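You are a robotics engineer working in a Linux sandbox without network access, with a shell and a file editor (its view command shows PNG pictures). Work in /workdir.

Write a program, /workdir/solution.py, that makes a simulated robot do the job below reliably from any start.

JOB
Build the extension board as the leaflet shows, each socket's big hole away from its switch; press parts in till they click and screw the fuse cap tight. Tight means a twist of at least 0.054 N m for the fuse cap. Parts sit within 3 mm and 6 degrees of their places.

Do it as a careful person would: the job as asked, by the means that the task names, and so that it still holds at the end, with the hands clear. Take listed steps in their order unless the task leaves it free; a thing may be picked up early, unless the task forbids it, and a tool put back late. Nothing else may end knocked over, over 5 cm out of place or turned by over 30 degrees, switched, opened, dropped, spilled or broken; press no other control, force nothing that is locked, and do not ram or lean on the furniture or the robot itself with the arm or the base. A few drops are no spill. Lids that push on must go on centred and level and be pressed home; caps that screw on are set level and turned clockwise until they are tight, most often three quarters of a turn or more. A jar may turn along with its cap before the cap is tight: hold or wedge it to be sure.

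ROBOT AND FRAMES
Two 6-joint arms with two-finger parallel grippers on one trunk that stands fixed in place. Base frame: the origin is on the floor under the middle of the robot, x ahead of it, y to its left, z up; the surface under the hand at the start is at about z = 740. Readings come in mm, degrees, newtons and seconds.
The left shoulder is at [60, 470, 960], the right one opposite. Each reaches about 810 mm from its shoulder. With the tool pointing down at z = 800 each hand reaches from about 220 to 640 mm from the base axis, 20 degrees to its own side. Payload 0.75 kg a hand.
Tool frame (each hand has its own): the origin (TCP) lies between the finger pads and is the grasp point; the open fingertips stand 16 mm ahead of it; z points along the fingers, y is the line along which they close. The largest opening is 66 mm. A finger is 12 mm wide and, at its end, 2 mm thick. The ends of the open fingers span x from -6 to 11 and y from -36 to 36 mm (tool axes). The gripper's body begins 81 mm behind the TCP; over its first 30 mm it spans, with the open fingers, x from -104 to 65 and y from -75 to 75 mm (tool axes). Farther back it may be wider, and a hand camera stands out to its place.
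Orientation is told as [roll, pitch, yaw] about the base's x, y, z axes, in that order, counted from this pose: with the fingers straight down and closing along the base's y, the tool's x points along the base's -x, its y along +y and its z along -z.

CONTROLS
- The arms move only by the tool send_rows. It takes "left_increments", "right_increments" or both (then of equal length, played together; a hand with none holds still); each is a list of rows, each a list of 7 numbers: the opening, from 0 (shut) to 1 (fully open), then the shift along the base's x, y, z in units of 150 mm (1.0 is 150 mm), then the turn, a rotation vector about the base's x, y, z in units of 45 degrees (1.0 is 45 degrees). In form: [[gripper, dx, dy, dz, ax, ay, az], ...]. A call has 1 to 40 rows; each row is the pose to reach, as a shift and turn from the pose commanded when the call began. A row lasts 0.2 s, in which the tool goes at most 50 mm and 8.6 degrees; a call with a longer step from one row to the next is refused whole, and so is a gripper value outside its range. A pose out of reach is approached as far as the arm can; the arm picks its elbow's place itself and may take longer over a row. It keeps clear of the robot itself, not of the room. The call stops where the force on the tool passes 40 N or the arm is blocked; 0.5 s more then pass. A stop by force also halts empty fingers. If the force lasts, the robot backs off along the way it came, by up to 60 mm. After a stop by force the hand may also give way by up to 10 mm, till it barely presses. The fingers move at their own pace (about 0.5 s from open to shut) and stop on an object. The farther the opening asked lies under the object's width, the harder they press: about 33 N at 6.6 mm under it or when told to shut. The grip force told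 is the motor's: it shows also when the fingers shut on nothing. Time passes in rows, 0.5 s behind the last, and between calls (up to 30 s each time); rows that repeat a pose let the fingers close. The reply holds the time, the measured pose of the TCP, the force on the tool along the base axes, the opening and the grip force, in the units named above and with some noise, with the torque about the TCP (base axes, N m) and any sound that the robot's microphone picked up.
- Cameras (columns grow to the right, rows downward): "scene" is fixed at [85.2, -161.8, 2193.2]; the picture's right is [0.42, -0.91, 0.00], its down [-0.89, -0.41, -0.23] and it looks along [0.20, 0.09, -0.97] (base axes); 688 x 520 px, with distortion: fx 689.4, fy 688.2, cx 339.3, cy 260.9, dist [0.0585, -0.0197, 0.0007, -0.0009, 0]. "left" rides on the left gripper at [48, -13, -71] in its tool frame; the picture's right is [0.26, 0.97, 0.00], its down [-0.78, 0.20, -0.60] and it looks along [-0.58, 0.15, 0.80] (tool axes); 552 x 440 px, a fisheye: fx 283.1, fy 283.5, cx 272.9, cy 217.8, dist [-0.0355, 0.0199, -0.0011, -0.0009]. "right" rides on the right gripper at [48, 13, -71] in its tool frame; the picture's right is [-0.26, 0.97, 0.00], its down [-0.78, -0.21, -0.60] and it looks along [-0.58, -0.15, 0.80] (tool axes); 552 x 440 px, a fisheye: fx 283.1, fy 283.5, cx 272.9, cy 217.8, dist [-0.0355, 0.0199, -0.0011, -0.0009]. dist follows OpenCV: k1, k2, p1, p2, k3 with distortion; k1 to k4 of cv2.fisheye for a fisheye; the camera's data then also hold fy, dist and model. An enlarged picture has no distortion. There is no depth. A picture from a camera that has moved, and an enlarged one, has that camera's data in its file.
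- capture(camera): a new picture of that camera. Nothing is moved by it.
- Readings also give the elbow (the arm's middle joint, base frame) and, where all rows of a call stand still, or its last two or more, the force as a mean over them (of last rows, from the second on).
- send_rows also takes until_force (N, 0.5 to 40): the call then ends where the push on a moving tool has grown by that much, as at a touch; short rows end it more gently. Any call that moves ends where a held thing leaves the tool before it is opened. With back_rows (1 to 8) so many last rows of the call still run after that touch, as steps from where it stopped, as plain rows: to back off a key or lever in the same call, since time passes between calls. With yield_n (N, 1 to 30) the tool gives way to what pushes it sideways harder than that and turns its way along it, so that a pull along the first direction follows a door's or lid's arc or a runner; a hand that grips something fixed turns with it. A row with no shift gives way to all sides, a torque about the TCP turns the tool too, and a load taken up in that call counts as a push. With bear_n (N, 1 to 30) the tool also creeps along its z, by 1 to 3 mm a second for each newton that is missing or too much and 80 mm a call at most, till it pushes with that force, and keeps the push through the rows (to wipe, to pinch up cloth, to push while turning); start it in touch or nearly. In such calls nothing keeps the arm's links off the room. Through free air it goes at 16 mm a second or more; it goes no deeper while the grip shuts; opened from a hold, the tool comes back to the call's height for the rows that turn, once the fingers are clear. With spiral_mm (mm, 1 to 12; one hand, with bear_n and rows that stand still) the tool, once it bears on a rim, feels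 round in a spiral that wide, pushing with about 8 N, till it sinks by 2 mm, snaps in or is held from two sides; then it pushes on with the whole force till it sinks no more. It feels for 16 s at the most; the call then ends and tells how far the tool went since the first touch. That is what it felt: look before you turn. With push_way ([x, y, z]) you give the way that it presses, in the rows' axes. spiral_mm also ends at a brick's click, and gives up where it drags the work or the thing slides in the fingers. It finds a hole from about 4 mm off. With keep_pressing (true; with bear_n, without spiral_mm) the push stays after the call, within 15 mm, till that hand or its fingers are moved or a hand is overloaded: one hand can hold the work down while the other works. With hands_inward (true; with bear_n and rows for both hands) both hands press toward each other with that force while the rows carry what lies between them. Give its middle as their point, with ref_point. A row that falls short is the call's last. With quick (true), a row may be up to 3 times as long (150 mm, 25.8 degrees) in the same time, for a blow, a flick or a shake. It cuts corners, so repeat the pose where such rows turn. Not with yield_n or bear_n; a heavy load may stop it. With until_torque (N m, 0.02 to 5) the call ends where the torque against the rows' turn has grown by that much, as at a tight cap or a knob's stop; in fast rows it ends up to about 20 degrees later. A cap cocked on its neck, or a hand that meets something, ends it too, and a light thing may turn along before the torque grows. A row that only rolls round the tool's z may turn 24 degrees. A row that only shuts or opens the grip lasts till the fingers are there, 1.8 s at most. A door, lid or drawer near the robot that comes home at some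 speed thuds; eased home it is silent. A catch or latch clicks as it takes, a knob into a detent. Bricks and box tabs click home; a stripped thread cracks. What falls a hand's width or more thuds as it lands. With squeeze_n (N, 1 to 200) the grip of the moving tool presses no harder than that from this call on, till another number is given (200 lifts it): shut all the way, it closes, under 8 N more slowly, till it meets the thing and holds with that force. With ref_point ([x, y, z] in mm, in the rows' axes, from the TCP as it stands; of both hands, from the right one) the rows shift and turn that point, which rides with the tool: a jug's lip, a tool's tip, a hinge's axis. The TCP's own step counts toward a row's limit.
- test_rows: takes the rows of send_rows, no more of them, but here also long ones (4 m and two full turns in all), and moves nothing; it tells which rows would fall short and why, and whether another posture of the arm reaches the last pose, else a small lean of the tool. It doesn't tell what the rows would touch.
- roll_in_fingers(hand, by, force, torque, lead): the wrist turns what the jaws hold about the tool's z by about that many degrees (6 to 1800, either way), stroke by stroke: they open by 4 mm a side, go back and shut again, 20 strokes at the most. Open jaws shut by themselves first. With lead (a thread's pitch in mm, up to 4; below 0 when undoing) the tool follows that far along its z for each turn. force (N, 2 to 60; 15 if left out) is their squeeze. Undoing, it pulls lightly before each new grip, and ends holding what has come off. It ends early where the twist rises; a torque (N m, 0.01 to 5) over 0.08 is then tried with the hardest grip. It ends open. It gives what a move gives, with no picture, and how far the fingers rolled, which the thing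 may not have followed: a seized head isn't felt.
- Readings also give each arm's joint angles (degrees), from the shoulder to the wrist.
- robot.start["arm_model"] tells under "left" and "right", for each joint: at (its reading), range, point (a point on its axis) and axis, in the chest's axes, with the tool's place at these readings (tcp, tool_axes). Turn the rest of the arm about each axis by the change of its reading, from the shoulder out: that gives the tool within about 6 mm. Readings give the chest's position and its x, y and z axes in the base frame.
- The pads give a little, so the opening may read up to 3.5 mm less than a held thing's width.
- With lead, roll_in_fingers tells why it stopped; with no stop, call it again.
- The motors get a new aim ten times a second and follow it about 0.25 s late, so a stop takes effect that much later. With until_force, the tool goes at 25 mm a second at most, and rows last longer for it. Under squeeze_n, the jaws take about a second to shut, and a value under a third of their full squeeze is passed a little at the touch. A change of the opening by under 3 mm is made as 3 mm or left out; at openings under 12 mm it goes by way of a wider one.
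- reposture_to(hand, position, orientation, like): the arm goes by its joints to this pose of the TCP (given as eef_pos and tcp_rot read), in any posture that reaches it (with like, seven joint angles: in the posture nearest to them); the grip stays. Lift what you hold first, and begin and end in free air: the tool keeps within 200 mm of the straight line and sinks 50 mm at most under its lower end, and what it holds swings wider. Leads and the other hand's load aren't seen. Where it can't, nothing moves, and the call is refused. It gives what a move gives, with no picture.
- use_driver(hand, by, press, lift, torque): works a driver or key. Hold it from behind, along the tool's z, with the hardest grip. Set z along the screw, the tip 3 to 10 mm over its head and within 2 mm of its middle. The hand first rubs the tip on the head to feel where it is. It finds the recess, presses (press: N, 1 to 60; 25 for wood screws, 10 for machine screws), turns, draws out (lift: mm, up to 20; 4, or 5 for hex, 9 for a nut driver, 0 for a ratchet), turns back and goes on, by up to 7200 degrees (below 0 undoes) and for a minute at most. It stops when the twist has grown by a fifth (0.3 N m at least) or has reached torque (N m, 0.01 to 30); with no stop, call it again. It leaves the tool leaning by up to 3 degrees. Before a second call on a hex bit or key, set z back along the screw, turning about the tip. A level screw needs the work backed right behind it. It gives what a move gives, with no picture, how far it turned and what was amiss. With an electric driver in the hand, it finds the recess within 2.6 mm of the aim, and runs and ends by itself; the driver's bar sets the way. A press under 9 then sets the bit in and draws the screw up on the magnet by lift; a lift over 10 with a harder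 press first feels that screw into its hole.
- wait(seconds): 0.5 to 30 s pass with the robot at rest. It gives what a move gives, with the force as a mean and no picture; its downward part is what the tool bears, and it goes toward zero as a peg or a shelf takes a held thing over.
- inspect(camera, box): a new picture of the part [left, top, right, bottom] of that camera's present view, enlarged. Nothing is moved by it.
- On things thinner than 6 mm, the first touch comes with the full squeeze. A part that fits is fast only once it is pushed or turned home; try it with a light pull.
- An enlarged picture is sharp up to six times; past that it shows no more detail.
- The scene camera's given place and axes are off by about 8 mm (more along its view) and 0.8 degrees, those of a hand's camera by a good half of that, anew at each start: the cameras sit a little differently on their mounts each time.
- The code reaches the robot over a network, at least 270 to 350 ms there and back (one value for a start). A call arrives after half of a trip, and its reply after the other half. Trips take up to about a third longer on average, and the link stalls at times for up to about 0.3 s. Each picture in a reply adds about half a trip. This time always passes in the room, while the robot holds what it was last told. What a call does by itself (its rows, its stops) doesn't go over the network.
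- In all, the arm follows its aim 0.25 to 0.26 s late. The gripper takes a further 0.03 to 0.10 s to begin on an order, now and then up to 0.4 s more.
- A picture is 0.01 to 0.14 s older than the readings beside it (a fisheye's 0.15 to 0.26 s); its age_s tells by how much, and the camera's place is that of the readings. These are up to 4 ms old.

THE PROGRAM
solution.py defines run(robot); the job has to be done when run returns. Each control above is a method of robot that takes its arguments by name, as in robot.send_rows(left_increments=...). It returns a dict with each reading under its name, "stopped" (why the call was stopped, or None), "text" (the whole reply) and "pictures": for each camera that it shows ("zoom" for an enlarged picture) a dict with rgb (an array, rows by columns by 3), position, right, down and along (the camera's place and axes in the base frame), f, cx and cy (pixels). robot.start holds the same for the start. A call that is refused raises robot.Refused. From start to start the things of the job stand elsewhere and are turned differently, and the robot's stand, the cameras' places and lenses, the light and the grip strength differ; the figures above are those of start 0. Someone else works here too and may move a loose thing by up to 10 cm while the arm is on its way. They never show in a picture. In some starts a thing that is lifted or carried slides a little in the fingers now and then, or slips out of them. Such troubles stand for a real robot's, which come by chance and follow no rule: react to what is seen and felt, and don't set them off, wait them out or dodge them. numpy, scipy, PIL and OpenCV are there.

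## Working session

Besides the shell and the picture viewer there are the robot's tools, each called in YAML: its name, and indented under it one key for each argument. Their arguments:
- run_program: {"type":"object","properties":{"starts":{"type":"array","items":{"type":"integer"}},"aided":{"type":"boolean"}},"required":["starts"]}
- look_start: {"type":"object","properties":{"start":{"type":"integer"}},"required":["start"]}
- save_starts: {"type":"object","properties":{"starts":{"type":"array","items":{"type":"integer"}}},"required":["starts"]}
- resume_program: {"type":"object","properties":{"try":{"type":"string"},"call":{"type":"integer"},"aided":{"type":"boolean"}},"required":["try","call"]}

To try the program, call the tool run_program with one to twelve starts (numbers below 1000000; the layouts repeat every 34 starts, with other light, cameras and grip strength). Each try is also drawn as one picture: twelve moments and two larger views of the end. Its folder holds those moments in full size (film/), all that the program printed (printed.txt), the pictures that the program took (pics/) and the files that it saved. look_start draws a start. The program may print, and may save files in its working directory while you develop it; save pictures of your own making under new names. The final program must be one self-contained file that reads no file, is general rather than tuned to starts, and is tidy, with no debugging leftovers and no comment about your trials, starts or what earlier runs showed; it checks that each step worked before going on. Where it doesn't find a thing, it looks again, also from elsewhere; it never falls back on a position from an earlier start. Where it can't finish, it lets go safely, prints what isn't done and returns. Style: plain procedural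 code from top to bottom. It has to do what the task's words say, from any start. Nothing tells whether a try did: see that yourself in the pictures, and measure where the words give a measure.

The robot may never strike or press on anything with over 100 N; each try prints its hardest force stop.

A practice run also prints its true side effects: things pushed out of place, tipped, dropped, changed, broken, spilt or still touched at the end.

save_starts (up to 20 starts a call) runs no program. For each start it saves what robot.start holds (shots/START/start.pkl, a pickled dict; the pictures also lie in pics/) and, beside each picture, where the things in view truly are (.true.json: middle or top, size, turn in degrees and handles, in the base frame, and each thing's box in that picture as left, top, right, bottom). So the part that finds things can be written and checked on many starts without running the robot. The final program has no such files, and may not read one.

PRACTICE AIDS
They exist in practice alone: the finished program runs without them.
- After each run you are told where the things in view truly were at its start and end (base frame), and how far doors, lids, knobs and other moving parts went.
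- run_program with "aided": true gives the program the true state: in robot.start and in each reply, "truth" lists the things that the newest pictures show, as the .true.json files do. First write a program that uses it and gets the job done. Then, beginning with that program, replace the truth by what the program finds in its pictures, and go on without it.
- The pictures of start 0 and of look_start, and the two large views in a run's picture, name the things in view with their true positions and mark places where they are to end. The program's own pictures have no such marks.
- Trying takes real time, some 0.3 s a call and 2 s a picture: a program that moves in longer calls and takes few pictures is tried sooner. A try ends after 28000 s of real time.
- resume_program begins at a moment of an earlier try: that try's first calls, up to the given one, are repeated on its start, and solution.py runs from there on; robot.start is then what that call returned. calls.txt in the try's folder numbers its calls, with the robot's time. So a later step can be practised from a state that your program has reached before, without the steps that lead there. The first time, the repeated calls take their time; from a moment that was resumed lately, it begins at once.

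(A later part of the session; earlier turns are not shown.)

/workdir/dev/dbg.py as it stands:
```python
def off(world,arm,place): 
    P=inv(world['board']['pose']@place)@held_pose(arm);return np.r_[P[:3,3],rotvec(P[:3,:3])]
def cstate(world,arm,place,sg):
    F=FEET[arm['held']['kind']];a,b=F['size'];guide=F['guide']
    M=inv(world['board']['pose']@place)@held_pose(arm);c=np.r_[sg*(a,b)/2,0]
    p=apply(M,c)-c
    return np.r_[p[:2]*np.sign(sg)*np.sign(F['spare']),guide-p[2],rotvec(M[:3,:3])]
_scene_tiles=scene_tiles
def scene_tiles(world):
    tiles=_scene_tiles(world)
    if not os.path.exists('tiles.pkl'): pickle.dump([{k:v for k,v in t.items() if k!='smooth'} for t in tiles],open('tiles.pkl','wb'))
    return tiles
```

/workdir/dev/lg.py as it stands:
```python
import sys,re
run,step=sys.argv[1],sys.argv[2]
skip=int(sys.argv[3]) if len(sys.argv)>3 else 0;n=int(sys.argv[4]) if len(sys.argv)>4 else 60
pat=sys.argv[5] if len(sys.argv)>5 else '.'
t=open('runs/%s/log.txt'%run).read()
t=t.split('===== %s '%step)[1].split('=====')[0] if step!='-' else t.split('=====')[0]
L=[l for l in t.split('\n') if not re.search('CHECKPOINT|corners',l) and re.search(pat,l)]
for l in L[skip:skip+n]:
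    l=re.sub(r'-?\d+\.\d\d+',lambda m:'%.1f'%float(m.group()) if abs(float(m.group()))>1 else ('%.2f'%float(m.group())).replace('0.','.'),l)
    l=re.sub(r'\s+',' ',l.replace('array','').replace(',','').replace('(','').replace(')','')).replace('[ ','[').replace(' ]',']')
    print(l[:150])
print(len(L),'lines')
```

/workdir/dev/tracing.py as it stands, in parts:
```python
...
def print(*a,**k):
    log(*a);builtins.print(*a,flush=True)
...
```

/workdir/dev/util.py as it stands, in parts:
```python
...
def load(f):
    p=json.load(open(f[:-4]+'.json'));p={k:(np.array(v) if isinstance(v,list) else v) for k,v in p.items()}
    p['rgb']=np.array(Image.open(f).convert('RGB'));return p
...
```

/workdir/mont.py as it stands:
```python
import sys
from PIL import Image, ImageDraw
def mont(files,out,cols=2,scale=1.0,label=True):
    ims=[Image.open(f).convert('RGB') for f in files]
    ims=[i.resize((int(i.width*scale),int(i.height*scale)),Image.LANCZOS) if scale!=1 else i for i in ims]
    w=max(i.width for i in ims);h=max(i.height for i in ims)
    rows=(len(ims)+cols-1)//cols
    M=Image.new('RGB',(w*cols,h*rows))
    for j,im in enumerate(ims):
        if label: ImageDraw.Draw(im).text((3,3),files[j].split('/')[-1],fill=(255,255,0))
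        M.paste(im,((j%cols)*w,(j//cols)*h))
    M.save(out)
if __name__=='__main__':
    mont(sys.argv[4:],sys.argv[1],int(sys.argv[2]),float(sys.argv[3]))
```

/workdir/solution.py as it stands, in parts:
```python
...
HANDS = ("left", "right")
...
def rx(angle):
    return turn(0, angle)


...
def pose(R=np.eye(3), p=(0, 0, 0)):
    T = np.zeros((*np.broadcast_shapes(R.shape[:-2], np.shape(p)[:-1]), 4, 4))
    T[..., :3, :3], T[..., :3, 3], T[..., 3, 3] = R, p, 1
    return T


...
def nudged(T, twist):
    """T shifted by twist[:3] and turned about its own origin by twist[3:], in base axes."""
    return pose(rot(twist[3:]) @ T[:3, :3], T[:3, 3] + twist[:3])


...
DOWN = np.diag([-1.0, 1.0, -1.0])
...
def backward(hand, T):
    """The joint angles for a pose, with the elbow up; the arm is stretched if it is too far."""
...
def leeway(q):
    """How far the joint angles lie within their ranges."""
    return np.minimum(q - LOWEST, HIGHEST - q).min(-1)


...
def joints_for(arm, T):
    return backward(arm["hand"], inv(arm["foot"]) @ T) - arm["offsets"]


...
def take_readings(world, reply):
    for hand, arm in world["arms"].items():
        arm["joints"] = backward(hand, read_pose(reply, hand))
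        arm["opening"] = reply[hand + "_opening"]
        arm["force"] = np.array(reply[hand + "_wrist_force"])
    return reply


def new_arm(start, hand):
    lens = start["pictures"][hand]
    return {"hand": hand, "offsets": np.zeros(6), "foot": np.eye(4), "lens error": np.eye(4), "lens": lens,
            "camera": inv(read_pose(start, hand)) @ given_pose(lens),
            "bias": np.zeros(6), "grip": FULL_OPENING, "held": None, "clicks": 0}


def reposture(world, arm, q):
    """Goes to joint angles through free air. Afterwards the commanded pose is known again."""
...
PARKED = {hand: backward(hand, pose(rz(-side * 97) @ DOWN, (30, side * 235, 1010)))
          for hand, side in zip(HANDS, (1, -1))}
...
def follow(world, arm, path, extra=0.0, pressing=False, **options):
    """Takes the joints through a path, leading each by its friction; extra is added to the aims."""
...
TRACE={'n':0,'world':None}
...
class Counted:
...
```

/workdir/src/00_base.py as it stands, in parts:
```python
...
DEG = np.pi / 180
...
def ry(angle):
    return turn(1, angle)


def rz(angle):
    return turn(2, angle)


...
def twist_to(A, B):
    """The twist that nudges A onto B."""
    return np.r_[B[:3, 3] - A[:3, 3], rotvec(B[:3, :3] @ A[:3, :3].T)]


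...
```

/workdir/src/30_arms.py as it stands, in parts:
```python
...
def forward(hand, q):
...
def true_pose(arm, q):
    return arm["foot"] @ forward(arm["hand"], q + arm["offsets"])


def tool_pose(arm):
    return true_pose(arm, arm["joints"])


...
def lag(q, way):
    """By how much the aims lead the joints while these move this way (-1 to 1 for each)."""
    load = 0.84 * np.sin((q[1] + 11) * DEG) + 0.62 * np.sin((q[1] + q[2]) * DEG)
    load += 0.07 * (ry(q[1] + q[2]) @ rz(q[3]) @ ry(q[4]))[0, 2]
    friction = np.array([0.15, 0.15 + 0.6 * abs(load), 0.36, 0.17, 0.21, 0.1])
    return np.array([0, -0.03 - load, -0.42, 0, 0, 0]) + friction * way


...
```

View /workdir/v/m.png

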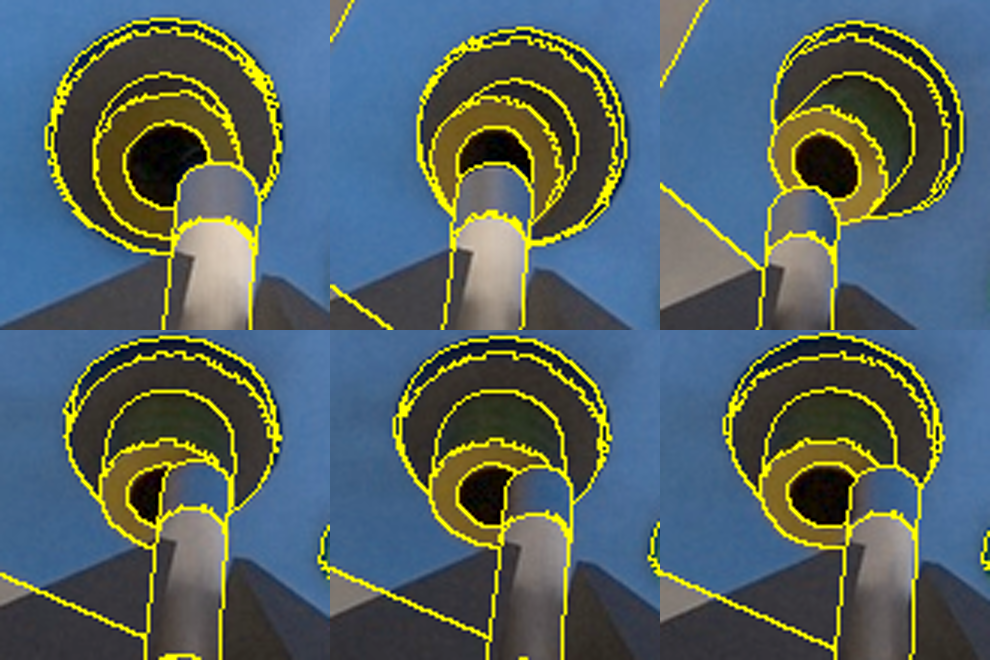

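```bash
cd /workdir && python3 dev/lg.py 051_start7 0 0 44 'plan|above|dipped|stage|in\?|Setb|ROBOT' | cut -c1-90; echo; python3 dev/lg.py 051_start20 0 0 40 'plan|above|dipped|stage|in\?|Setb|ROBOT'| cut -c1-90
```

```text
[79] plan live rail left True 1.9 7.7 18 [252.5 322.1 740.8] [399.6 -4.0 746.] tilts [10 1
[95] above [-1 1] [-5.0 -2.2 -3.4 -23.1 -2.1 -.07] 
[98] dipped [-4.2 -2.5 3.1 -23.2 -1.9 .13] [-1.9 2.6 4.6] 
[99] stage [-.35 -4.4 5.9 -22.9 -2.5 .44] [-4.1 9.3 5.8] 
[100] stage [3.5 -4.8 1.4 -23.3 .07 0.3] [1.9 -2.4 1.9] 
[101] stage [4.1 -3.4 1.0 -23.8 .36 .04] [7. -5.7 -1.5] 
[102] stage [5.1 .45 2.5 -11.9 .21 .01] [-4.4 8.4 8.2] 
[103] stage [5.3 -0.2 1.4 -.54 .33 .54] [-6.1 10.9 10.2] 
[108] in? 7.7 [-6.3 .78 5.2 -1.4 -1.3 .13] 
[117] above [1 1] [-4.1 -2.6 -1.4 -23.0 2.3 -.35] 
[120] dipped [-3.3 -2.7 3.5 -23.0 2.2 -.24] [-1.7 2.7 5.2] 
[121] stage [2.8 -1.9 3.4 -22.9 2.0 0.] [3.7 -8.4 -3.9] 
[122] stage [2.8 -3.1 1.8 -23.1 .11 .06] [-4.1 5.8 4.6] 
[123] stage [4.4 -0.8 1.4 -23.1 .16 .29] [5. -7.8 -1.9] 
[124] stage [4.3 2.0 2.5 -11.8 .07 -.07] [-3.6 5.1 5.4] 
[125] stage [3.3 2.1 2.4 -.32 .63 -.08] [-4.7 4.4 7.3] 
[130] in? 5.8 [1.8 3.2 5.3 .14 -0.3 -.23] 
[137] above [1 1] [-4.2 -2.8 -2.3 -23.1 2.2 -.07] 
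[140] dipped [-3.6 -4.1 3.6 -23.3 2.3 -.11] [-1.1 2. 4.4] 
[141] stage [2.1 -4.5 4.2 -23.3 2.4 -.26] [5. -8.1 -2.7] 
[142] stage [3.0 -4.2 2.2 -23.2 .34 .11] [-3.2 5.3 5.3] 
[143] stage [5.1 -1.9 1.7 -23.3 .29 .33] [4.4 -6.3 -1.6] 
[144] stage [4.2 2.0 4.2 -11.7 .38 .37] [-2.8 4.5 5.4] 
[145] stage [3.2 2.7 3.1 -.09 .44 .38] [-4.9 6.2 7.1] 
[148] in? 11.2 [1.0 2.1 5.0 -1.2 3.5 .56] 
[158] above [-1 1] [-5.0 -2.8 -2.4 -23.1 -2.3 -.14] 
[161] dipped [-4.4 -2.7 3.5 -23.2 -2.2 -.21] [-2.8 5.5 5.5] 
[162] stage [1.0 -5.5 5.4 -22.8 -2.6 .26] [-3.4 9.2 3.8] 
[163] stage [3.5 -5.1 1.3 -23.1 -.27 .15] [0.7 -1.3 2.8] 
[164] stage [4.1 -4.9 .04 -23.6 0.3 .07] [6.1 -6.5 0.3] 
[169] in? 13.3 [-6.6 -4.7 9.2 -24.9 .97 -0.2] 
Setback: the live rail doesn't go in.
[190] plan live rail left True 0.0 7.7 18 [467.0 253.3 741.3] [397.6 -8.2 743.9] tilts [5 
[207] above [-1 -1] [-5.5 -3.3 -1.7 23.1 -2.7 -.11] 
[210] dipped [-4.1 -5.1 2.0 23.2 -2.5 .39] [-1.6 3.8 6.2] 
[211] stage [0.2 -5.7 3.6 23.5 -3.1 .27] [5.5 -8.7 -2.4] 
[212] stage [1.9 -6.5 1.4 23.6 -0.5 .34] [-3.8 6.1 5.9] 
[213] stage [3.5 -2.4 .91 23.3 -.61 .66] [6.1 -6. -0.7] 
[214] stage [2.5 1.7 3.7 11.8 -.72 0.6] [-4.7 8.4 7.4] 
[215] stage [1.5 2.0 3.1 .51 -.99 .54] [-4.4 5.5 7.7] 
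[220] in? 7.6 [-1.1 -2.5 5.8 0.4 -.98 .73] 
[229] above [1 -1] [-4.6 -3.0 -2.3 23.0 2.3 -.12] 
[232] dipped [-4.1 -3.3 2.4 23.2 2.1 -.05] [-1.6 1.2 5.8] 
[233] stage [1.8 -4.8 5.2 23.0 2.5 -.28] [-3.4 10.2 5.6] 
62 lines

[80] plan live rail left True 3.3 7.7 18 [248.5 425.9 740.] [408.2 41.1 746.] tilts [10 10
[96] above [1 -1] [-4.2 -2.5 -2.7 22.9 2.1 -0.1] 
[99] dipped [-4.1 -3.1 3.9 23.0 2.0 .19] [-2.5 3.2 6.5] 
[100] stage [.74 -4.4 5.2 22.9 2.5 0.3] [-6.2 10.5 7.3] 
[101] stage [4.2 -5.6 0.4 23.1 -.26 .25] [1.6 -1.5 3.4] 
[102] stage [4.5 -2.9 1.2 23.2 -.47 .66] [4.8 -3.9 -0.2] 
[103] stage [4.9 .31 3.1 11.8 -.07 .17] [-5.8 9.8 7.8] 
[104] stage [4.8 .23 1.8 -.03 -0.2 .14] [-7.7 12.7 11.9] 
[109] in? 7.6 [4.2 1.2 6.1 .04 .82 -.53] 
[116] above [-1 -1] [-5.2 -3.2 -3.1 23.3 -2.4 -.17] 
[118] dipped [-4.4 -2.7 4.1 23.3 -2.2 -.06] [0.2 0.1 2.4] 
[119] stage [2.1 -3.0 2.5 23.1 -2.1 -0.4] [5.5 -9.1 -4.3] 
[120] stage [3.1 -3.4 1.5 23.3 -.06 -.43] [-5.3 7. 5.5] 
[121] stage [4.1 .69 1.5 23.3 -.06 .42] [5.9 -8.3 -2.8] 
[122] stage [3.7 2.9 3.1 11.6 -.03 .09] [-4.2 7.2 5.4] 
[123] stage [2.9 2.4 2. .49 -0.4 -.13] [-5.2 4.2 5.] 
[126] in? 8.1 [-3.0 -.79 4.6 .68 -2.0 .11] 
[136] above [1 -1] [-4.7 -2.9 -4.5 22.9 2.1 -.03] 
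[139] dipped [-5.2 -3.1 3.3 22.8 2.0 .02] [-3.6 4.8 5.7] 
[140] stage [1.7 -3.9 4.9 22.8 2.3 .22] [-5. 9.3 3.6] 
[141] stage [4.3 -3.8 .65 23.2 -.26 .07] [1.6 -3.2 0.4] 
[142] stage [4.6 -2.7 .37 23.4 -.65 .23] [5.8 -5.2 -2.] 
[147] in? 11.6 [3.9 3.7 8.6 24.2 -0.2 .32] 
[156] above [-1 -1] [-4.9 -2.3 -2.6 23.1 -2.5 -.07] 
[159] dipped [-4.7 -2.9 2.8 23.2 -2.5 -.13] [-4.9 6.3 8.3] 
[160] stage [-2.0 -2.6 3.2 23.4 -2.8 -.59] [3.1 -7. 0.] 
[161] stage [.81 -2.9 .78 23.5 -0.4 -.02] [-8.7 10. 10.9] 
[162] stage [1.6 .51 2.2 23.5 -.55 .15] [4.6 -7. -0.2] 
[163] stage [1.1 2.5 2.6 12.1 -.34 -0.3] [-6.9 6.4 10.2] 
[164] stage [.75 3.4 2.3 .61 -.67 -.02] [-8.3 9.5 12.6] 
[169] in? 8.0 [-1.4 -.98 6.1 .16 1.0 -.81] 
Setback: the live rail doesn't go in.
[189] plan live rail left True 0.0 7.7 18 [344.2 296.4 741.4] [413.1 32.5 744.5] tilts [5 
[205] above [-1 -1] [-4.9 -2.2 -1.4 22.9 -2.4 .17] 
[208] dipped [-4.6 -2.4 3.2 23.0 -2.1 -.17] [-3.3 5.8 8.1] 
[209] stage [-1.6 -2.3 3.5 23.2 -2.7 -.59] [3.9 -8.2 -0.5] 
[210] stage [.65 -2.5 1.7 23.1 -.46 -0.1] [-7.5 10.2 10.1] 
[211] stage [1.9 -.34 2.5 23.4 -.49 .16] [4.2 -8.2 -0.7] 
[212] stage [.86 2.2 3.0 11.7 -.21 -.36] [-4.6 3.9 6.7] 
[213] stage [.63 2.9 2.4 .38 -.68 -.22] [-5.7 6.3 9.6] 
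55 lines
```

```bash
cd /workdir && cat > dev/t61.py <<'E'
exec(open('dev/vutil.py').read())
import collections
def loadof(q): return 0.84*np.sin((q[1]+11)*DEG)+0.62*np.sin((q[1]+q[2])*DEG)+0.07*(ry(q[1]+q[2])@rz(q[3])@ry(q[4]))[0,2]
for run in ['051_start3','051_start20','051_start7','051_start16','049_start10','049_start12','049_start19']:
    S=collections.defaultdict(dict)
    for f in sorted(glob.glob('runs/%s/p*.pkl'%run)):
        d=pickle.load(open(f,'rb'))
        for h,a in d['arms'].items():
            if a.get('unsure') or np.abs(a['way']).max()==0: continue
            S[h][tuple(a['aim'].round(3))]=(a['aim']-a['joints'],a['way'],a['target'],lag(a['target'],a['way']))
    for h in S:
        D,W,Q,L=map(np.array,zip(*S[h].values()))
        R=D-L;out=[]
        for j in range(5):
            ok=(np.abs(W[:,j])>0.99)&(np.abs(R[:,j])<1)
            A=np.c_[np.ones(ok.sum()),W[ok,j]]
            c=np.linalg.lstsq(A,R[ok,j],rcond=None)[0]
            out.append('%+.2f %+.2fw (%.2f>%.2f)'%(*c,np.sqrt(np.mean(R[ok,j]**2)),np.std(R[ok,j]-A@c)))
        print(run[4:],h[0],len(D),' | '.join(out))
E
python3 dev/t61.py
```

```text
start3 l 207 +0.11 -0.07w (0.18>0.12) | -0.09 -0.07w (0.25>0.22) | +0.22 +0.02w (0.43>0.37) | -0.04 +0.05w (0.22>0.22) | -0.06 -0.01w (0.27>0.26)
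start3 r 41 -0.04 -0.08w (0.17>0.15) | +0.09 +0.03w (0.31>0.29) | -0.15 -0.08w (0.41>0.37) | +0.04 -0.01w (0.30>0.30) | +0.05 -0.05w (0.34>0.33)
start20 l 97 +0.07 -0.04w (0.19>0.17) | -0.21 -0.06w (0.34>0.25) | +0.32 -0.04w (0.47>0.34) | -0.05 -0.00w (0.25>0.24) | -0.13 -0.08w (0.35>0.32)
start20 r 58 -0.04 -0.08w (0.16>0.13) | +0.17 -0.04w (0.25>0.18) | -0.28 -0.00w (0.39>0.27) | +0.01 -0.03w (0.28>0.27) | +0.15 -0.01w (0.35>0.32)
start7 l 92 +0.09 -0.06w (0.20>0.18) | +0.08 -0.12w (0.34>0.31) | -0.09 -0.09w (0.37>0.35) | +0.01 +0.04w (0.27>0.27) | +0.03 -0.06w (0.32>0.31)
start7 r 72 -0.07 -0.07w (0.17>0.13) | -0.17 -0.10w (0.35>0.29) | +0.06 -0.01w (0.40>0.40) | -0.02 -0.00w (0.26>0.25) | +0.01 -0.03w (0.32>0.32)
start16 l 146 +0.12 -0.04w (0.29>0.26) | -0.01 -0.02w (0.34>0.34) | +0.15 +0.06w (0.42>0.38) | -0.02 -0.01w (0.26>0.26) | -0.09 -0.06w (0.36>0.35)
start16 r 33 -0.18 -0.15w (0.26>0.15) | +0.00 -0.13w (0.37>0.35) | -0.05 +0.01w (0.40>0.39) | +0.06 -0.04w (0.30>0.29) | -0.11 -0.06w (0.41>0.39)
start10 l 150 -0.16 -0.07w (0.24>0.17) | -0.08 -0.01w (0.26>0.25) | +0.02 -0.04w (0.40>0.39) | -0.03 -0.03w (0.24>0.23) | +0.05 -0.05w (0.31>0.30)
start10 r 29 +0.03 -0.12w (0.19>0.14) | +0.12 -0.07w (0.32>0.29) | -0.10 -0.24w (0.40>0.30) | -0.07 +0.02w (0.25>0.24) | -0.05 -0.08w (0.32>0.31)
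start12 l 75 -0.08 -0.09w (0.21>0.16) | +0.10 +0.08w (0.30>0.27) | -0.11 +0.02w (0.43>0.41) | -0.02 +0.06w (0.25>0.24) | +0.06 +0.02w (0.33>0.32)
start12 r 22 -0.05 -0.12w (0.18>0.11) | +0.21 -0.10w (0.32>0.24) | -0.21 +0.03w (0.48>0.43) | +0.09 +0.10w (0.26>0.22) | +0.04 -0.01w (0.30>0.29)
start19 l 57 -0.12 -0.05w (0.18>0.13) | +0.02 -0.03w (0.32>0.32) | -0.04 -0.12w (0.46>0.45) | +0.03 -0.04w (0.29>0.29) | -0.05 -0.11w (0.35>0.33)
start19 r 63 -0.02 -0.00w (0.26>0.26) | +0.15 +0.03w (0.34>0.31) | -0.33 -0.01w (0.46>0.31) | +0.11 +0.05w (0.29>0.27) | +0.14 -0.05w (0.27>0.23)
```

```bash
cd /workdir && cat > dev/t62.py <<'E'
exec(open('dev/vutil.py').read())
last=None;n=0
for f in sorted(glob.glob('runs/051_start20/p*.pkl'))[20:150]:
    d=pickle.load(open(f,'rb'))
    a=d['arms']['left']
    if last is not None and np.allclose(last,a['aim']): continue
    last=a['aim']
    R=a['aim']-a['joints']-lag(a['target'],a['way'])
    tw=twist_to(true_pose(a,a['target']+a['bias']),tool_pose(a))
    print(f[-7:-4],str(d['tag'][0])[:7].ljust(7),' '.join('%4.0f'%x for x in a['target'][:5]),'|',''.join('+' if w>.9 else '-' if w<-.9 else '0' for w in a['way']),'|',' '.join('%5.2f'%x for x in R),'|',' '.join('%4.1f'%x for x in tw[:3]))
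    n+=1
    if n>44: break
E
python3 dev/t62.py
```

```text
021 view     -97  -22  122    0   80 | --++++ |  0.24  0.68 -0.42 -0.20 -0.16  0.07 |  0.0  3.1  0.5
025 look     -23   61   33  -11   85 | ++--+- | -0.09  0.02 -0.03 -0.08 -0.30 -0.26 | -0.5  1.5 -0.1
026 look     -26    1  146   18   40 | --++-- |  0.19 -0.49  0.65 -0.09  0.03  0.27 |  3.4 -2.2 -0.1
027 in hand  -26    0  146   18   41 | 0---++ |  0.35 -0.03  0.48  0.31 -0.33  0.57 |  1.6 -2.6  1.1
028 in hand  -61   53   51   -3   69 | -+--++ | -0.10  0.05 -0.36  0.10 -0.01  0.07 | -0.1  1.7 -1.4
030 in hand  -50   55   58   -5   62 | 000000 | -0.14 -0.11  0.79  0.12 -0.84 -0.45 |  1.5 -0.3  2.8
031 in hand  -61   54   50   -3   69 | -+---+ |  0.10 -0.48  0.66 -0.15 -0.46  0.11 | -0.4 -0.6 -1.7
033 in hand  -49   53   62   -5   58 | 000000 | -0.24 -0.35  0.52  0.16 -0.41 -0.16 |  1.7  0.9 -1.0
034 in hand  -61   54   43   -2   77 | -++0-+ |  0.17 -0.21  0.47 -0.31 -0.36  0.15 | -0.5 -0.6  0.2
036 in hand  -57   45   82   27   33 | 000000 |  0.01  0.10  0.02 -0.28 -0.17  0.08 |  0.5  0.2  1.1
037 in hand  -61   54   50   -2   69 | -+---+ |  0.20 -0.07  0.02 -0.16 -0.15  0.20 | -1.6 -0.2 -0.7
039 in hand  -50   54   61   -5   59 | 000000 | -0.26 -0.45  1.44  0.20 -1.35 -0.42 |  2.6 -0.4  2.5
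040 in hand  -40   20  116   18   52 | ++++-- |  0.28 -0.26  0.31 -0.18  0.07  0.34 |  0.8 -2.3 -0.5
041 look     -28   18  100   -3   77 | ++---- | -0.08  0.00  0.02 -0.00  0.03 -0.18 |  0.5  0.3  0.1
042 look     -36   19  117   10   49 | -+++-- |  0.40 -0.28  0.50 -0.04 -0.27  0.14 |  0.4 -3.1  0.1
043 in hand  -36   19  117   10   49 | 0---++ |  0.12 -0.14  0.59  0.26 -0.46 -0.20 |  1.1 -2.4  1.3
044 in hand  -62   60   31    2   86 | -+--++ | -0.13 -1.60  2.95  0.08 -1.87 -0.04 |  1.4 -0.2 -1.2
046 in hand  -51   56   55    1   65 | 000000 | -0.22 -0.27  1.00  0.21 -0.92 -0.51 |  2.0 -0.1  2.2
047 in hand  -62   58   36    1   82 | -+-0-0 | -0.02 -1.13  1.98 -0.15 -1.25 -0.17 |  1.1 -0.5 -1.4
049 in hand  -58   48   75   29   41 | 000000 | -0.08  0.26 -0.02  0.07  0.07 -0.18 |  1.0 -0.4  2.5
050 in hand  -62   57   38    1   82 | -+---+ |  0.01  0.18 -0.50 -0.07  0.15 -0.02 | -0.4  1.0 -0.8
052 in hand  -51   58   52   -1   67 | 000000 | -0.13  0.07  0.35  0.05 -0.47 -0.25 |  1.2  0.4  2.4
053 board    -66   27   94   36   43 | --++-- |  0.03 -0.00  0.00 -0.34  0.16  0.58 |  0.5 -0.6  0.4
055 look     -33   13  128   17   45 | +-+-++ | -0.04 -0.23  0.58  0.20  0.05  0.19 |  3.1 -2.2  0.5
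056 in hand  -33   13  129   18   45 | 0---++ | -0.17  0.05  0.45  0.47 -0.28 -0.30 |  1.9 -1.2  1.6
057 in hand  -59   65   28   -1   82 | -0+--+ |  0.16 -0.55  1.58 -0.14 -0.85  0.31 | -0.3 -1.9  2.6
059 in hand  -48   63   43   -3   70 | 000000 |  0.05 -0.53  1.01 -0.13 -0.40  0.17 |  1.0 -1.4 -0.4
060 board    -63   29   91   34   43 | --++-+ |  0.14 -0.06  0.26 -0.02 -0.28  0.05 | -0.5 -1.0  0.8
062 look     -28   30   98   15   65 | +++-+- |  0.16 -0.35  0.48  0.25 -0.04 -0.14 |  1.1 -2.6 -0.9
063 in hand  -28   30   99   15   65 | 0---++ |  0.21 -0.19  0.21  0.16  0.13  0.25 |  0.4 -2.4 -0.7
064 in hand  -59   56   46   -6   68 | -++--+ | -0.03 -0.21  0.44 -0.02 -0.39  0.36 |  0.3 -0.0  0.1
066 in hand  -45   66   38   -9   69 | 000000 | -0.01 -0.54  1.54 -0.06 -1.08  0.14 |  1.1 -1.1  2.3
067 board    -60   32   86   32   44 | --++-- |  0.07 -0.04 -0.08 -0.13  0.13  0.28 | -0.4 -0.3 -0.6
069 look     -97  -22  122    0   80 | --+-++ |  0.22  0.02  0.01 -0.10  0.08  0.24 | -0.6 -0.2  0.1
072 look     -60   30   97    4   55 | ++-+-- |  0.22  0.09 -0.07 -0.22  0.25  0.05 | -0.6 -1.1  0.4
073 in hand  -60   30   97    3   55 | 0--0+0 | -0.07 -0.05 -0.05  0.17  0.00 -0.18 | -0.2  0.4 -0.6
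074 in hand  -41   44   70    4   68 | ++-+++ | -0.10 -0.46  0.69 -0.05 -0.55  0.14 |  1.3  0.4 -0.9
076 in hand  -37   37   92  -11   36 | +-+--+ | -0.05 -0.18  0.39 -0.19 -0.15  0.19 |  1.6 -0.3  0.1
078 in hand  -41   48   71    5   63 | 000000 |  0.01 -0.07  0.26  0.03 -0.11 -0.12 |  0.6 -0.8  0.5
080 board    -41   44   70    5   69 | 0--0++ | -0.03 -0.54  1.01  0.11 -0.60 -0.16 |  1.6 -1.5 -0.1
082 board    -40   43   71    4   67 | +-+--- |  0.14  0.05  0.07 -0.00  0.04 -0.00 | -0.3 -1.4  0.8
083 look     -21   56   49   12   64 | ++-+-+ |  0.16 -0.67  1.26 -0.11 -0.60  0.43 |  1.6 -1.9 -0.3
084 in hand  -21   56   49   12   64 | +---++ |  0.04 -0.80  1.09  0.27 -0.77  0.02 | -0.0 -1.2 -3.0
085 in hand  -40   21  106  -13   47 | -++--+ |  0.23 -0.35  0.14 -0.55  0.12  0.83 | -0.0 -0.5 -2.2
087 in hand  -45   51   64  -10   58 | 000000 |  0.20 -0.55  0.76 -0.23 -0.52  0.37 | -0.7 -1.6 -1.8
```

```bash
cd /workdir && cat build.sh && cat > dev/r_fric.py <<'E'
def run(robot):
    robot = Counted(robot)
    world = {"robot": robot, "arms": {hand: new_arm(robot.start, hand) for hand in HANDS}, "moves": 0}
    TRACE["world"] = world
    take_readings(world, robot.start)
    for hand, arm in world["arms"].items():
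        reposture(world, arm, PARKED[hand])
    rng=np.random.default_rng(1);data=[]
    arm=world['arms']['left']
    for spot in ((400,0,860),(450,200,860),(330,300,860)):
        B=pose(rz(-40)@DOWN,spot)
        if spot[1]==0: B=pose(rx(-10)@rz(-40)@DOWN,spot)
        reposture(world,arm,backward('left',B))
        for k in range(70):
            while True:
                T=nudged(B,np.r_[rng.uniform(-6,6,3),rng.uniform(-12,12,2)*(k%4<2),0]) if k%4!=3 else nudged(true_pose(arm,arm['target']),np.r_[rng.uniform(-4,4,3),0,0,0])
                if k%10==9: T=B
                if leeway(joints_for(arm,T))>8: break
            S=true_pose(arm,arm['target']);tw=twist_to(S,T)
            path=joints_for(arm,np.array([nudged(S,tw*s) for s in (.25,.5,.75,1)]))
            q0=arm['joints']
            r=follow(world,arm,path)
            q1=arm['joints'];f1=arm['force']
            take_readings(world,robot.wait(seconds=0.5))
            data.append(dict(path=path,q0=q0,q1=q1,q2=arm['joints'],aim=arm['aim'],way=arm['way'],read=np.array(r['left_joint angles']),f=f1,spot=spot))
    pickle.dump(data,open('fric.pkl','wb'))
E
./build.sh dev/dbg.py dev/r_fric.py && tail -3 solution.py
```

```text
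#!/bin/bash
cd /workdir; cat src/[0-9]*.py dev/tracing.py "$@" > solution.py; python3 -m py_compile solution.py
            take_readings(world,robot.wait(seconds=0.5))
            data.append(dict(path=path,q0=q0,q1=q1,q2=arm['joints'],aim=arm['aim'],way=arm['way'],read=np.array(r['left_joint angles']),f=f1,spot=spot))
    pickle.dump(data,open('fric.pkl','wb'))
```

run_program:
  starts: [20]

```text
start 20: the program ran to its end; ended at 623 s after 425 calls; force stops 0; side effects: none; picture: runs/052_start20/film.png
truly, at the start (base frame, mm): board shell middle [444.0, 45.0, 757.0], turned -95.0 degrees; earth rail middle [425.0, 328.0, 748.0], turned -69.0 degrees; neutral rail middle [325.0, 348.0, 748.0], turned -100.0 degrees; live rail middle [256.0, 412.0, 748.0], turned 93.0 degrees; surge guard middle [284.0, -407.0, 748.0], turned -48.0 degrees; grid frame middle [650.0, 294.0, 746.0], turned 9.0 degrees; socket module middle [276.0, 169.0, 754.0], turned 135.0 degrees; switch module middle [269.0, -188.0, 751.0], turned 7.0 degrees; socket module middle [307.0, -2.0, 754.0], turned 70.0 degrees; switch module middle [592.0, -239.0, 751.0], turned -56.0 degrees; socket module middle [380.0, -157.0, 754.0], turned 155.0 degrees; switch module middle [600.0, -131.0, 751.0], turned 87.0 degrees; socket module middle [308.0, -251.0, 754.0], turned -69.0 degrees; switch module middle [354.0, -315.0, 751.0], turned -92.0 degrees; charging module middle [269.0, -85.0, 751.0], turned -90.0 degrees; pilot lamp middle [335.0, 100.0, 747.0], turned 176.0 degrees
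truly, at the end (base frame, mm): board shell middle [444.0, 45.0, 757.0], turned -95.0 degrees; earth rail middle [425.0, 328.0, 748.0], turned -69.0 degrees; neutral rail middle [325.0, 348.0, 748.0], turned -100.0 degrees; live rail middle [256.0, 412.0, 748.0], turned 93.0 degrees; cartridge fuse middle [589.0, -62.0, 760.0], turned -83.0 degrees; surge guard middle [284.0, -407.0, 748.0], turned -48.0 degrees; grid frame middle [650.0, 294.0, 746.0], turned 9.0 degrees; socket module middle [276.0, 169.0, 754.0], turned 135.0 degrees; switch module middle [269.0, -188.0, 751.0], turned 7.0 degrees; socket module middle [307.0, -2.0, 754.0], turned 70.0 degrees; switch module middle [592.0, -239.0, 751.0], turned -56.0 degrees; socket module middle [380.0, -157.0, 754.0], turned 155.0 degrees; switch module middle [600.0, -131.0, 751.0], turned 87.0 degrees; socket module middle [308.0, -251.0, 754.0], turned -69.0 degrees; switch module middle [354.0, -315.0, 751.0], turned -92.0 degrees; charging module middle [269.0, -85.0, 751.0], turned -90.0 degrees
```

```bash
cd /workdir && cat > dev/t63.py <<'E'
exec(open('dev/vutil.py').read())
D=pickle.load(open('runs/052_start20/fric.pkl','rb'))
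for g in range(3):
    G=D[70*g:70*g+70]
    R=np.array([d['aim']-d['q1']-lag(d['path'][-1],d['way']) for d in G])
    C=np.array([twist_to(forward('left',d['path'][-1]),forward('left',d['q1'])) for d in G])
    C2=np.array([twist_to(forward('left',d['q1']),forward('left',d['q2'])) for d in G])
    print('spot',G[0]['spot'],G[9]['path'][-1].round(),'joint res mean',R.mean(0),'sd',R.std(0));print('  cart mean',C.mean(0),'sd',C.std(0),'creep sd',C2.std(0)[:3])
    print('  ref',C[9::10,:3].round(1).tolist())
G=D[70:140]
for d in G[:24]:
    q=d['path'][-1];dq=(d['path'][-1]-d['path'][0])*4/3
    print(' '.join('%5.1f'%x for x in dq),'|',' '.join('%5.2f'%x for x in d['aim']-d['q1']),'|',' '.join('%5.2f'%x for x in d['aim']-d['q1']-lag(q,d['way'])),'|',' '.join('%5.2f'%x for x in d['q2']-d['q1']))
E
python3 dev/t63.py
```

```text
spot (400, 0, 860) [-52.  47.  56.  -7.  70. -10.] joint res mean [ 0.03 -0.02 -0.05 -0.11 -0.03  0.07] sd [0.06 0.2  0.43 0.16 0.34 0.15]
  cart mean [-0.16  0.33 -0.55  0.15 -0.01  0.02] sd [0.69 0.68 1.16 0.16 0.16 0.12] creep sd [0.28 0.2  0.26]
  ref [[-1.2, 0.8, -0.6], [-0.9, 0.7, -1.7], [-0.2, 0.4, 0.9], [-0.6, 0.5, -1.2], [0.2, 0.6, -1.1], [-0.8, 0.5, -0.9], [0.0, -1.3, 0.5]]
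spot (450, 200, 860) [-35.  30.  85.   0.  65.   5.] joint res mean [ 0.02  0.08 -0.08 -0.06  0.03  0.03] sd [0.09 0.12 0.3  0.18 0.26 0.22]
  cart mean [-0.13  0.09  0.25  0.02 -0.05 -0.01] sd [0.76 0.69 0.94 0.15 0.14 0.15] creep sd [0.25 0.25 0.25]
  ref [[-0.8, 0.9, -1.2], [-0.3, -0.4, -0.5], [1.1, -0.0, 0.9], [0.5, -0.4, -0.7], [0.4, -0.3, 0.9], [0.8, -0.6, 1.5], [-0.5, 0.4, -0.5]]
spot (330, 300, 860) [-32.   6. 124.   0.  50.   8.] joint res mean [ 0.03  0.07  0.1  -0.05 -0.05  0.05] sd [0.13 0.13 0.18 0.2  0.18 0.28]
  cart mean [ 0.49 -0.35  0.76 -0.03 -0.11 -0.01] sd [0.71 0.75 0.89 0.16 0.18 0.12] creep sd [0.31 0.28 0.19]
  ref [[0.6, -0.6, 1.5], [1.0, 0.1, 1.5], [0.9, -1.7, 1.9], [0.1, 0.1, 0.6], [-0.3, 0.1, 0.3], [-0.3, -1.0, 0.0], [0.7, -1.4, 1.1]]
 -1.3  -6.1  12.8   5.2 -17.0  -4.6 | -0.19 -1.74  0.28  0.54 -0.68 -0.72 | -0.04  0.07  0.34  0.37 -0.47 -0.62 | -0.01 -0.09  0.26  0.17 -0.36 -0.25
  3.1   2.1  -3.5 -12.0   2.2  10.1 |  0.18 -0.27 -0.82 -0.56  0.12  0.50 |  0.03  0.03 -0.04 -0.39 -0.09  0.40 | -0.02 -0.02  0.02 -0.02 -0.11  0.00
 -1.4   4.5  -9.1   6.8  14.5  -5.1 | -0.19 -0.27 -1.17  0.16  0.45 -0.03 | -0.04  0.05 -0.39 -0.01  0.24  0.07 | -0.01 -0.01 -0.03 -0.00  0.04 -0.01
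 -0.2   0.4  -1.2  -0.0   0.8  -0.2 | -0.19 -0.35 -0.94  0.15  0.19 -0.13 | -0.04 -0.03 -0.16 -0.02 -0.02 -0.03 | -0.03 -0.04  0.04  0.10 -0.12 -0.08
  0.7  -4.7   8.4  -3.5 -12.8   2.7 |  0.32 -1.75  0.08 -0.46 -0.34  0.32 |  0.17  0.13  0.14 -0.29 -0.13  0.22 |  0.07 -0.03  0.06 -0.14 -0.01  0.16
 -3.0   1.6  -2.5   8.9   5.4  -7.6 | -0.16 -0.31 -0.77 -0.09  0.06  0.13 | -0.01 -0.00  0.01 -0.26 -0.15  0.23 |  0.01  0.03 -0.10 -0.01  0.07  0.02
  2.0   3.3  -7.1  -5.6   8.7   4.7 |  0.16 -0.22 -1.15 -0.28  0.48  0.16 |  0.01  0.11 -0.37 -0.11  0.27  0.06 |  0.04  0.12 -0.24 -0.10  0.22  0.08
 -0.2  -0.3   0.7  -0.0  -0.4  -0.2 | -0.26 -2.01  0.22 -0.04 -0.26 -0.27 | -0.13 -0.03  0.28  0.13 -0.05 -0.18 | -0.07 -0.03  0.02 -0.00  0.02  0.03
 -5.1  -0.9   5.0  15.5  -5.9 -13.1 | -0.08 -1.81  0.15  0.49 -0.24 -0.45 |  0.07  0.12  0.21  0.32 -0.03 -0.35 |  0.02 -0.05  0.04  0.11  0.02 -0.03
  5.3   1.3  -4.3 -15.0   5.8  12.5 |  0.16 -0.28 -1.12 -0.29  0.41  0.16 |  0.01  0.05 -0.34 -0.12  0.20  0.06 | -0.00  0.01 -0.07 -0.11  0.06 -0.06
 -0.1  -0.2  -0.1  -0.0   0.2  -0.1 | -0.14 -1.78 -0.88 -0.09  0.14 -0.06 | -0.11 -0.14 -0.10  0.08 -0.07 -0.04 | -0.03  0.02 -0.22 -0.00  0.20 -0.03
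 -0.3  -0.3   0.4   0.0  -0.1  -0.3 | -0.23 -1.82 -0.01 -0.17 -0.22 -0.08 | -0.08  0.14  0.05 -0.00 -0.19  0.02 | -0.00 -0.05  0.06  0.00 -0.01 -0.00
  0.2   6.6 -11.9  -0.8  14.4   0.4 |  0.18  0.03 -1.52 -0.18  0.84  0.06 |  0.03  0.38 -0.74 -0.01  0.63 -0.04 |  0.05  0.08 -0.22 -0.08  0.24  0.06
 -5.2  -5.6  11.4  16.0 -11.9 -12.2 | -0.20 -1.85 -0.09  0.34  0.02 -0.49 | -0.05  0.12 -0.03  0.17  0.23 -0.39 |  0.01 -0.04  0.08  0.11 -0.04 -0.04
  5.1   0.1  -0.6 -14.8  -1.6  11.3 |  0.16 -0.60 -0.84 -0.38 -0.17  0.30 |  0.01  0.13 -0.06 -0.21  0.04  0.20 |  0.01 -0.02 -0.01 -0.12 -0.06  0.06
  0.1  -0.1   0.3  -0.0  -0.2   0.1 |  0.08 -1.12  0.01 -0.03 -0.12 -0.13 | -0.07  0.12  0.07  0.14  0.09 -0.23 |  0.01 -0.03  0.07 -0.00 -0.04  0.01
 -2.3   3.8  -5.7   6.8   6.1  -4.7 | -0.12 -0.40 -0.76  0.17  0.16 -0.01 |  0.03 -0.06  0.02  0.00 -0.05  0.09 | -0.03  0.04 -0.08  0.11  0.04  0.04
 -0.8   2.2  -5.0  -0.2   8.4  -0.1 | -0.07 -0.21 -1.05 -0.18  0.43 -0.13 |  0.08  0.15 -0.27 -0.02  0.22 -0.03 | -0.00  0.04 -0.14 -0.00  0.20  0.02
  3.3  -5.9  11.7  -6.9 -15.4   5.5 |  0.23 -1.78  0.12 -0.48 -0.34  0.31 |  0.08  0.17  0.18 -0.31 -0.13  0.21 |  0.00 -0.04  0.22 -0.01 -0.28  0.00
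 -0.1   0.3  -1.3   0.0   1.0  -0.1 |  0.03 -0.44 -0.69  0.04  0.11 -0.28 | -0.02 -0.11  0.09  0.21 -0.10 -0.31 |  0.00  0.02 -0.08  0.00  0.06  0.00
  1.8  -6.0  12.7  -6.5 -17.7   5.9 |  0.15 -1.77  0.10 -0.19 -0.33  0.31 |  0.00  0.05  0.16 -0.02 -0.12  0.21 |  0.02 -0.08  0.16 -0.15 -0.16  0.03
  3.7   5.9 -12.1  -6.4  16.5   5.1 |  0.04 -0.12 -1.13 -0.04  0.30 -0.15 | -0.11  0.20 -0.35  0.13  0.09 -0.25 |  0.01  0.03 -0.07 -0.10  0.08  0.04
 -5.6   0.6  -1.3  12.9   2.0 -11.3 | -0.04 -0.20 -0.98  0.28  0.27 -0.44 |  0.11  0.13 -0.20  0.11  0.06 -0.34 |  0.01  0.07 -0.12  0.11  0.04 -0.04
 -0.2  -0.2   0.3   0.0  -0.1  -0.2 | -0.19 -2.01  0.16 -0.06 -0.26  0.06 | -0.04 -0.05  0.22 -0.23 -0.25  0.16 | -0.01 -0.03  0.01 -0.00  0.02 -0.01
```

```bash
cd /workdir && for r in 051_start3 051_start7 051_start16 051_start20; do for s in 0 1 2; do python3 dev/lg.py $r $s 0 999 'in\?|TRIES' | grep -v lines | sed 's/^\[[0-9]*\] //' | awk '{printf "%s | ", $0} END {print ""}' | sed 's/TRIES [a-z]* rail/OK/g' | cut -c1-420; done; done
```

```text
in? 8.5 [-4.0 8.2 7.3 -10.3 -.13 1.1]  | in? 12.7 [5.1 3.5 9.6 -21.0 -0.5 -.34]  | in? 0.5 [-1.5 6.2 .12 1.7 .13 -.49]  | OK 3  | 
in? 0.5 [5.8 -4.6 -.35 -1.1 -.44 -.16]  | OK 1  | 
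in? 0.1 [.55 .88 -.72 -.53 -.44 .12]  | OK 1  | 
in? 7.7 [-6.3 .78 5.2 -1.4 -1.3 .13]  | in? 5.8 [1.8 3.2 5.3 .14 -0.3 -.23]  | in? 11.2 [1.0 2.1 5.0 -1.2 3.5 .56]  | in? 13.3 [-6.6 -4.7 9.2 -24.9 .97 -0.2]  | in? 7.6 [-1.1 -2.5 5.8 0.4 -.98 .73]  | in? 11.0 [2.9 2.5 7.5 22.5 .52 -.84]  | in? 13.2 [3.1 1.8 8.8 23.1 -1.1 .42]  | in? 2.3 [-1.2 -1.3 2.1 -.53 -.07 -.02]  | OK 4  | 
in? 3.1 [1.5 .66 .57 .37 -1.4 -.14]  | OK 1  | 
in? 5.8 [1.8 1.5 5.2 .41 -.27 .02]  | in? 4.9 [5.7 -2.8 4.5 -1.5 .15 -.14]  | in? 2.6 [-.13 -1.1 2.1 -.34 .25 .02]  | OK 3  | 
in? 5.7 [8.1 6.9 3.7 -.42 1.1 -1.8]  | in? 3.2 [-1.7 5.6 .77 .47 -1.4 .38]  | OK 2  | 
in? 2.8 [5.2 -1.2 2. 0.7 -.41 -.24]  | OK 1  | 
in? 0.9 [.12 .01 .49 -.26 0.2 .28]  | OK 1  | 
in? 7.6 [4.2 1.2 6.1 .04 .82 -.53]  | in? 8.1 [-3.0 -.79 4.6 .68 -2.0 .11]  | in? 11.6 [3.9 3.7 8.6 24.2 -0.2 .32]  | in? 8.0 [-1.4 -.98 6.1 .16 1.0 -.81]  | in? 7.9 [-.73 -.77 6.3 .98 .86 -1.0]  | in? 11.2 [3.5 6.9 8.7 23.4 .22 .82]  | in? 1.7 [-.04 -.14 1.6 -.36 .02 .13]  | OK 3  | 
in? 0.5 [.51 .33 .39 -.13 -.04 -.25]  | OK 1  | 
in? 3.0 [-.64 .58 2.1 -2.5 .34 -.08]  | OK 1  | 
```

```bash
cd /workdir && python3 dev/lg.py 051_start7 0 0 999 '#|in\?' | sed -n 3,12p; python3 dev/lg.py 051_start20 0 0 999 '#|in\?' | sed -n 3,9p; python3 mont.py v/m.png 2 0.8 runs/051_start7/o031.jpg runs/051_start7/o032.jpg runs/051_start20/o029.jpg runs/051_start20/o030.jpg
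```

```text
[92] in hand live rail [.89 .86 0.8] [.51 -.35 -.51 .46 -.37 .08] #27
[92] board .95 [3.6 -1.9 -1.2 .08 -.45 -1.3] #28
[108] in hand live rail [.26 .84 .76] [.78 .02 -.61 -.39 1.3 .53] #29
[108] in? 7.7 [-6.3 .78 5.2 -1.4 -1.3 .13] 
[114] in hand live rail [.88 .83 .79] [.78 .02 -.61 -.39 1.3 .53] #30
[114] board .99 [-.65 -7.7 -.35 -0. -.19 .87] #31
[130] in hand live rail [0.8 .81 .72] [.51 -.05 -0. -.02 2.2 .59] #32
[130] in? 5.8 [1.8 3.2 5.3 .14 -0.3 -.23] 
[134] in hand live rail [.76 .79 .74] [.86 -.34 .09 .89 2.3 .45] #33
[134] board .91 [-2.7 2.5 .01 .24 .18 .41] #34
[93] in hand live rail [.63 .71 .65] [-2.1 -.29 .57 -.03 .09 .36] #28
[93] board .91 [3.6 -2.7 -.81 -.06 -.14 -1.4] #29
[109] in hand live rail [.18 .77 .68] [-1.9 -.26 -.28 -.11 1.0 0.8] #30
[109] in? 7.6 [4.2 1.2 6.1 .04 .82 -.53] 
[113] in hand live rail [.77 .75 .68] [-1.9 -.26 -.28 -.11 1.0 0.8] #31
[113] board .81 [-1.3 -3.8 .19 .03 -.06 2.0] #32
[126] in hand live rail [.36 .81 .73] [-2.3 .21 1.2 -.62 -.53 .68] #33
```

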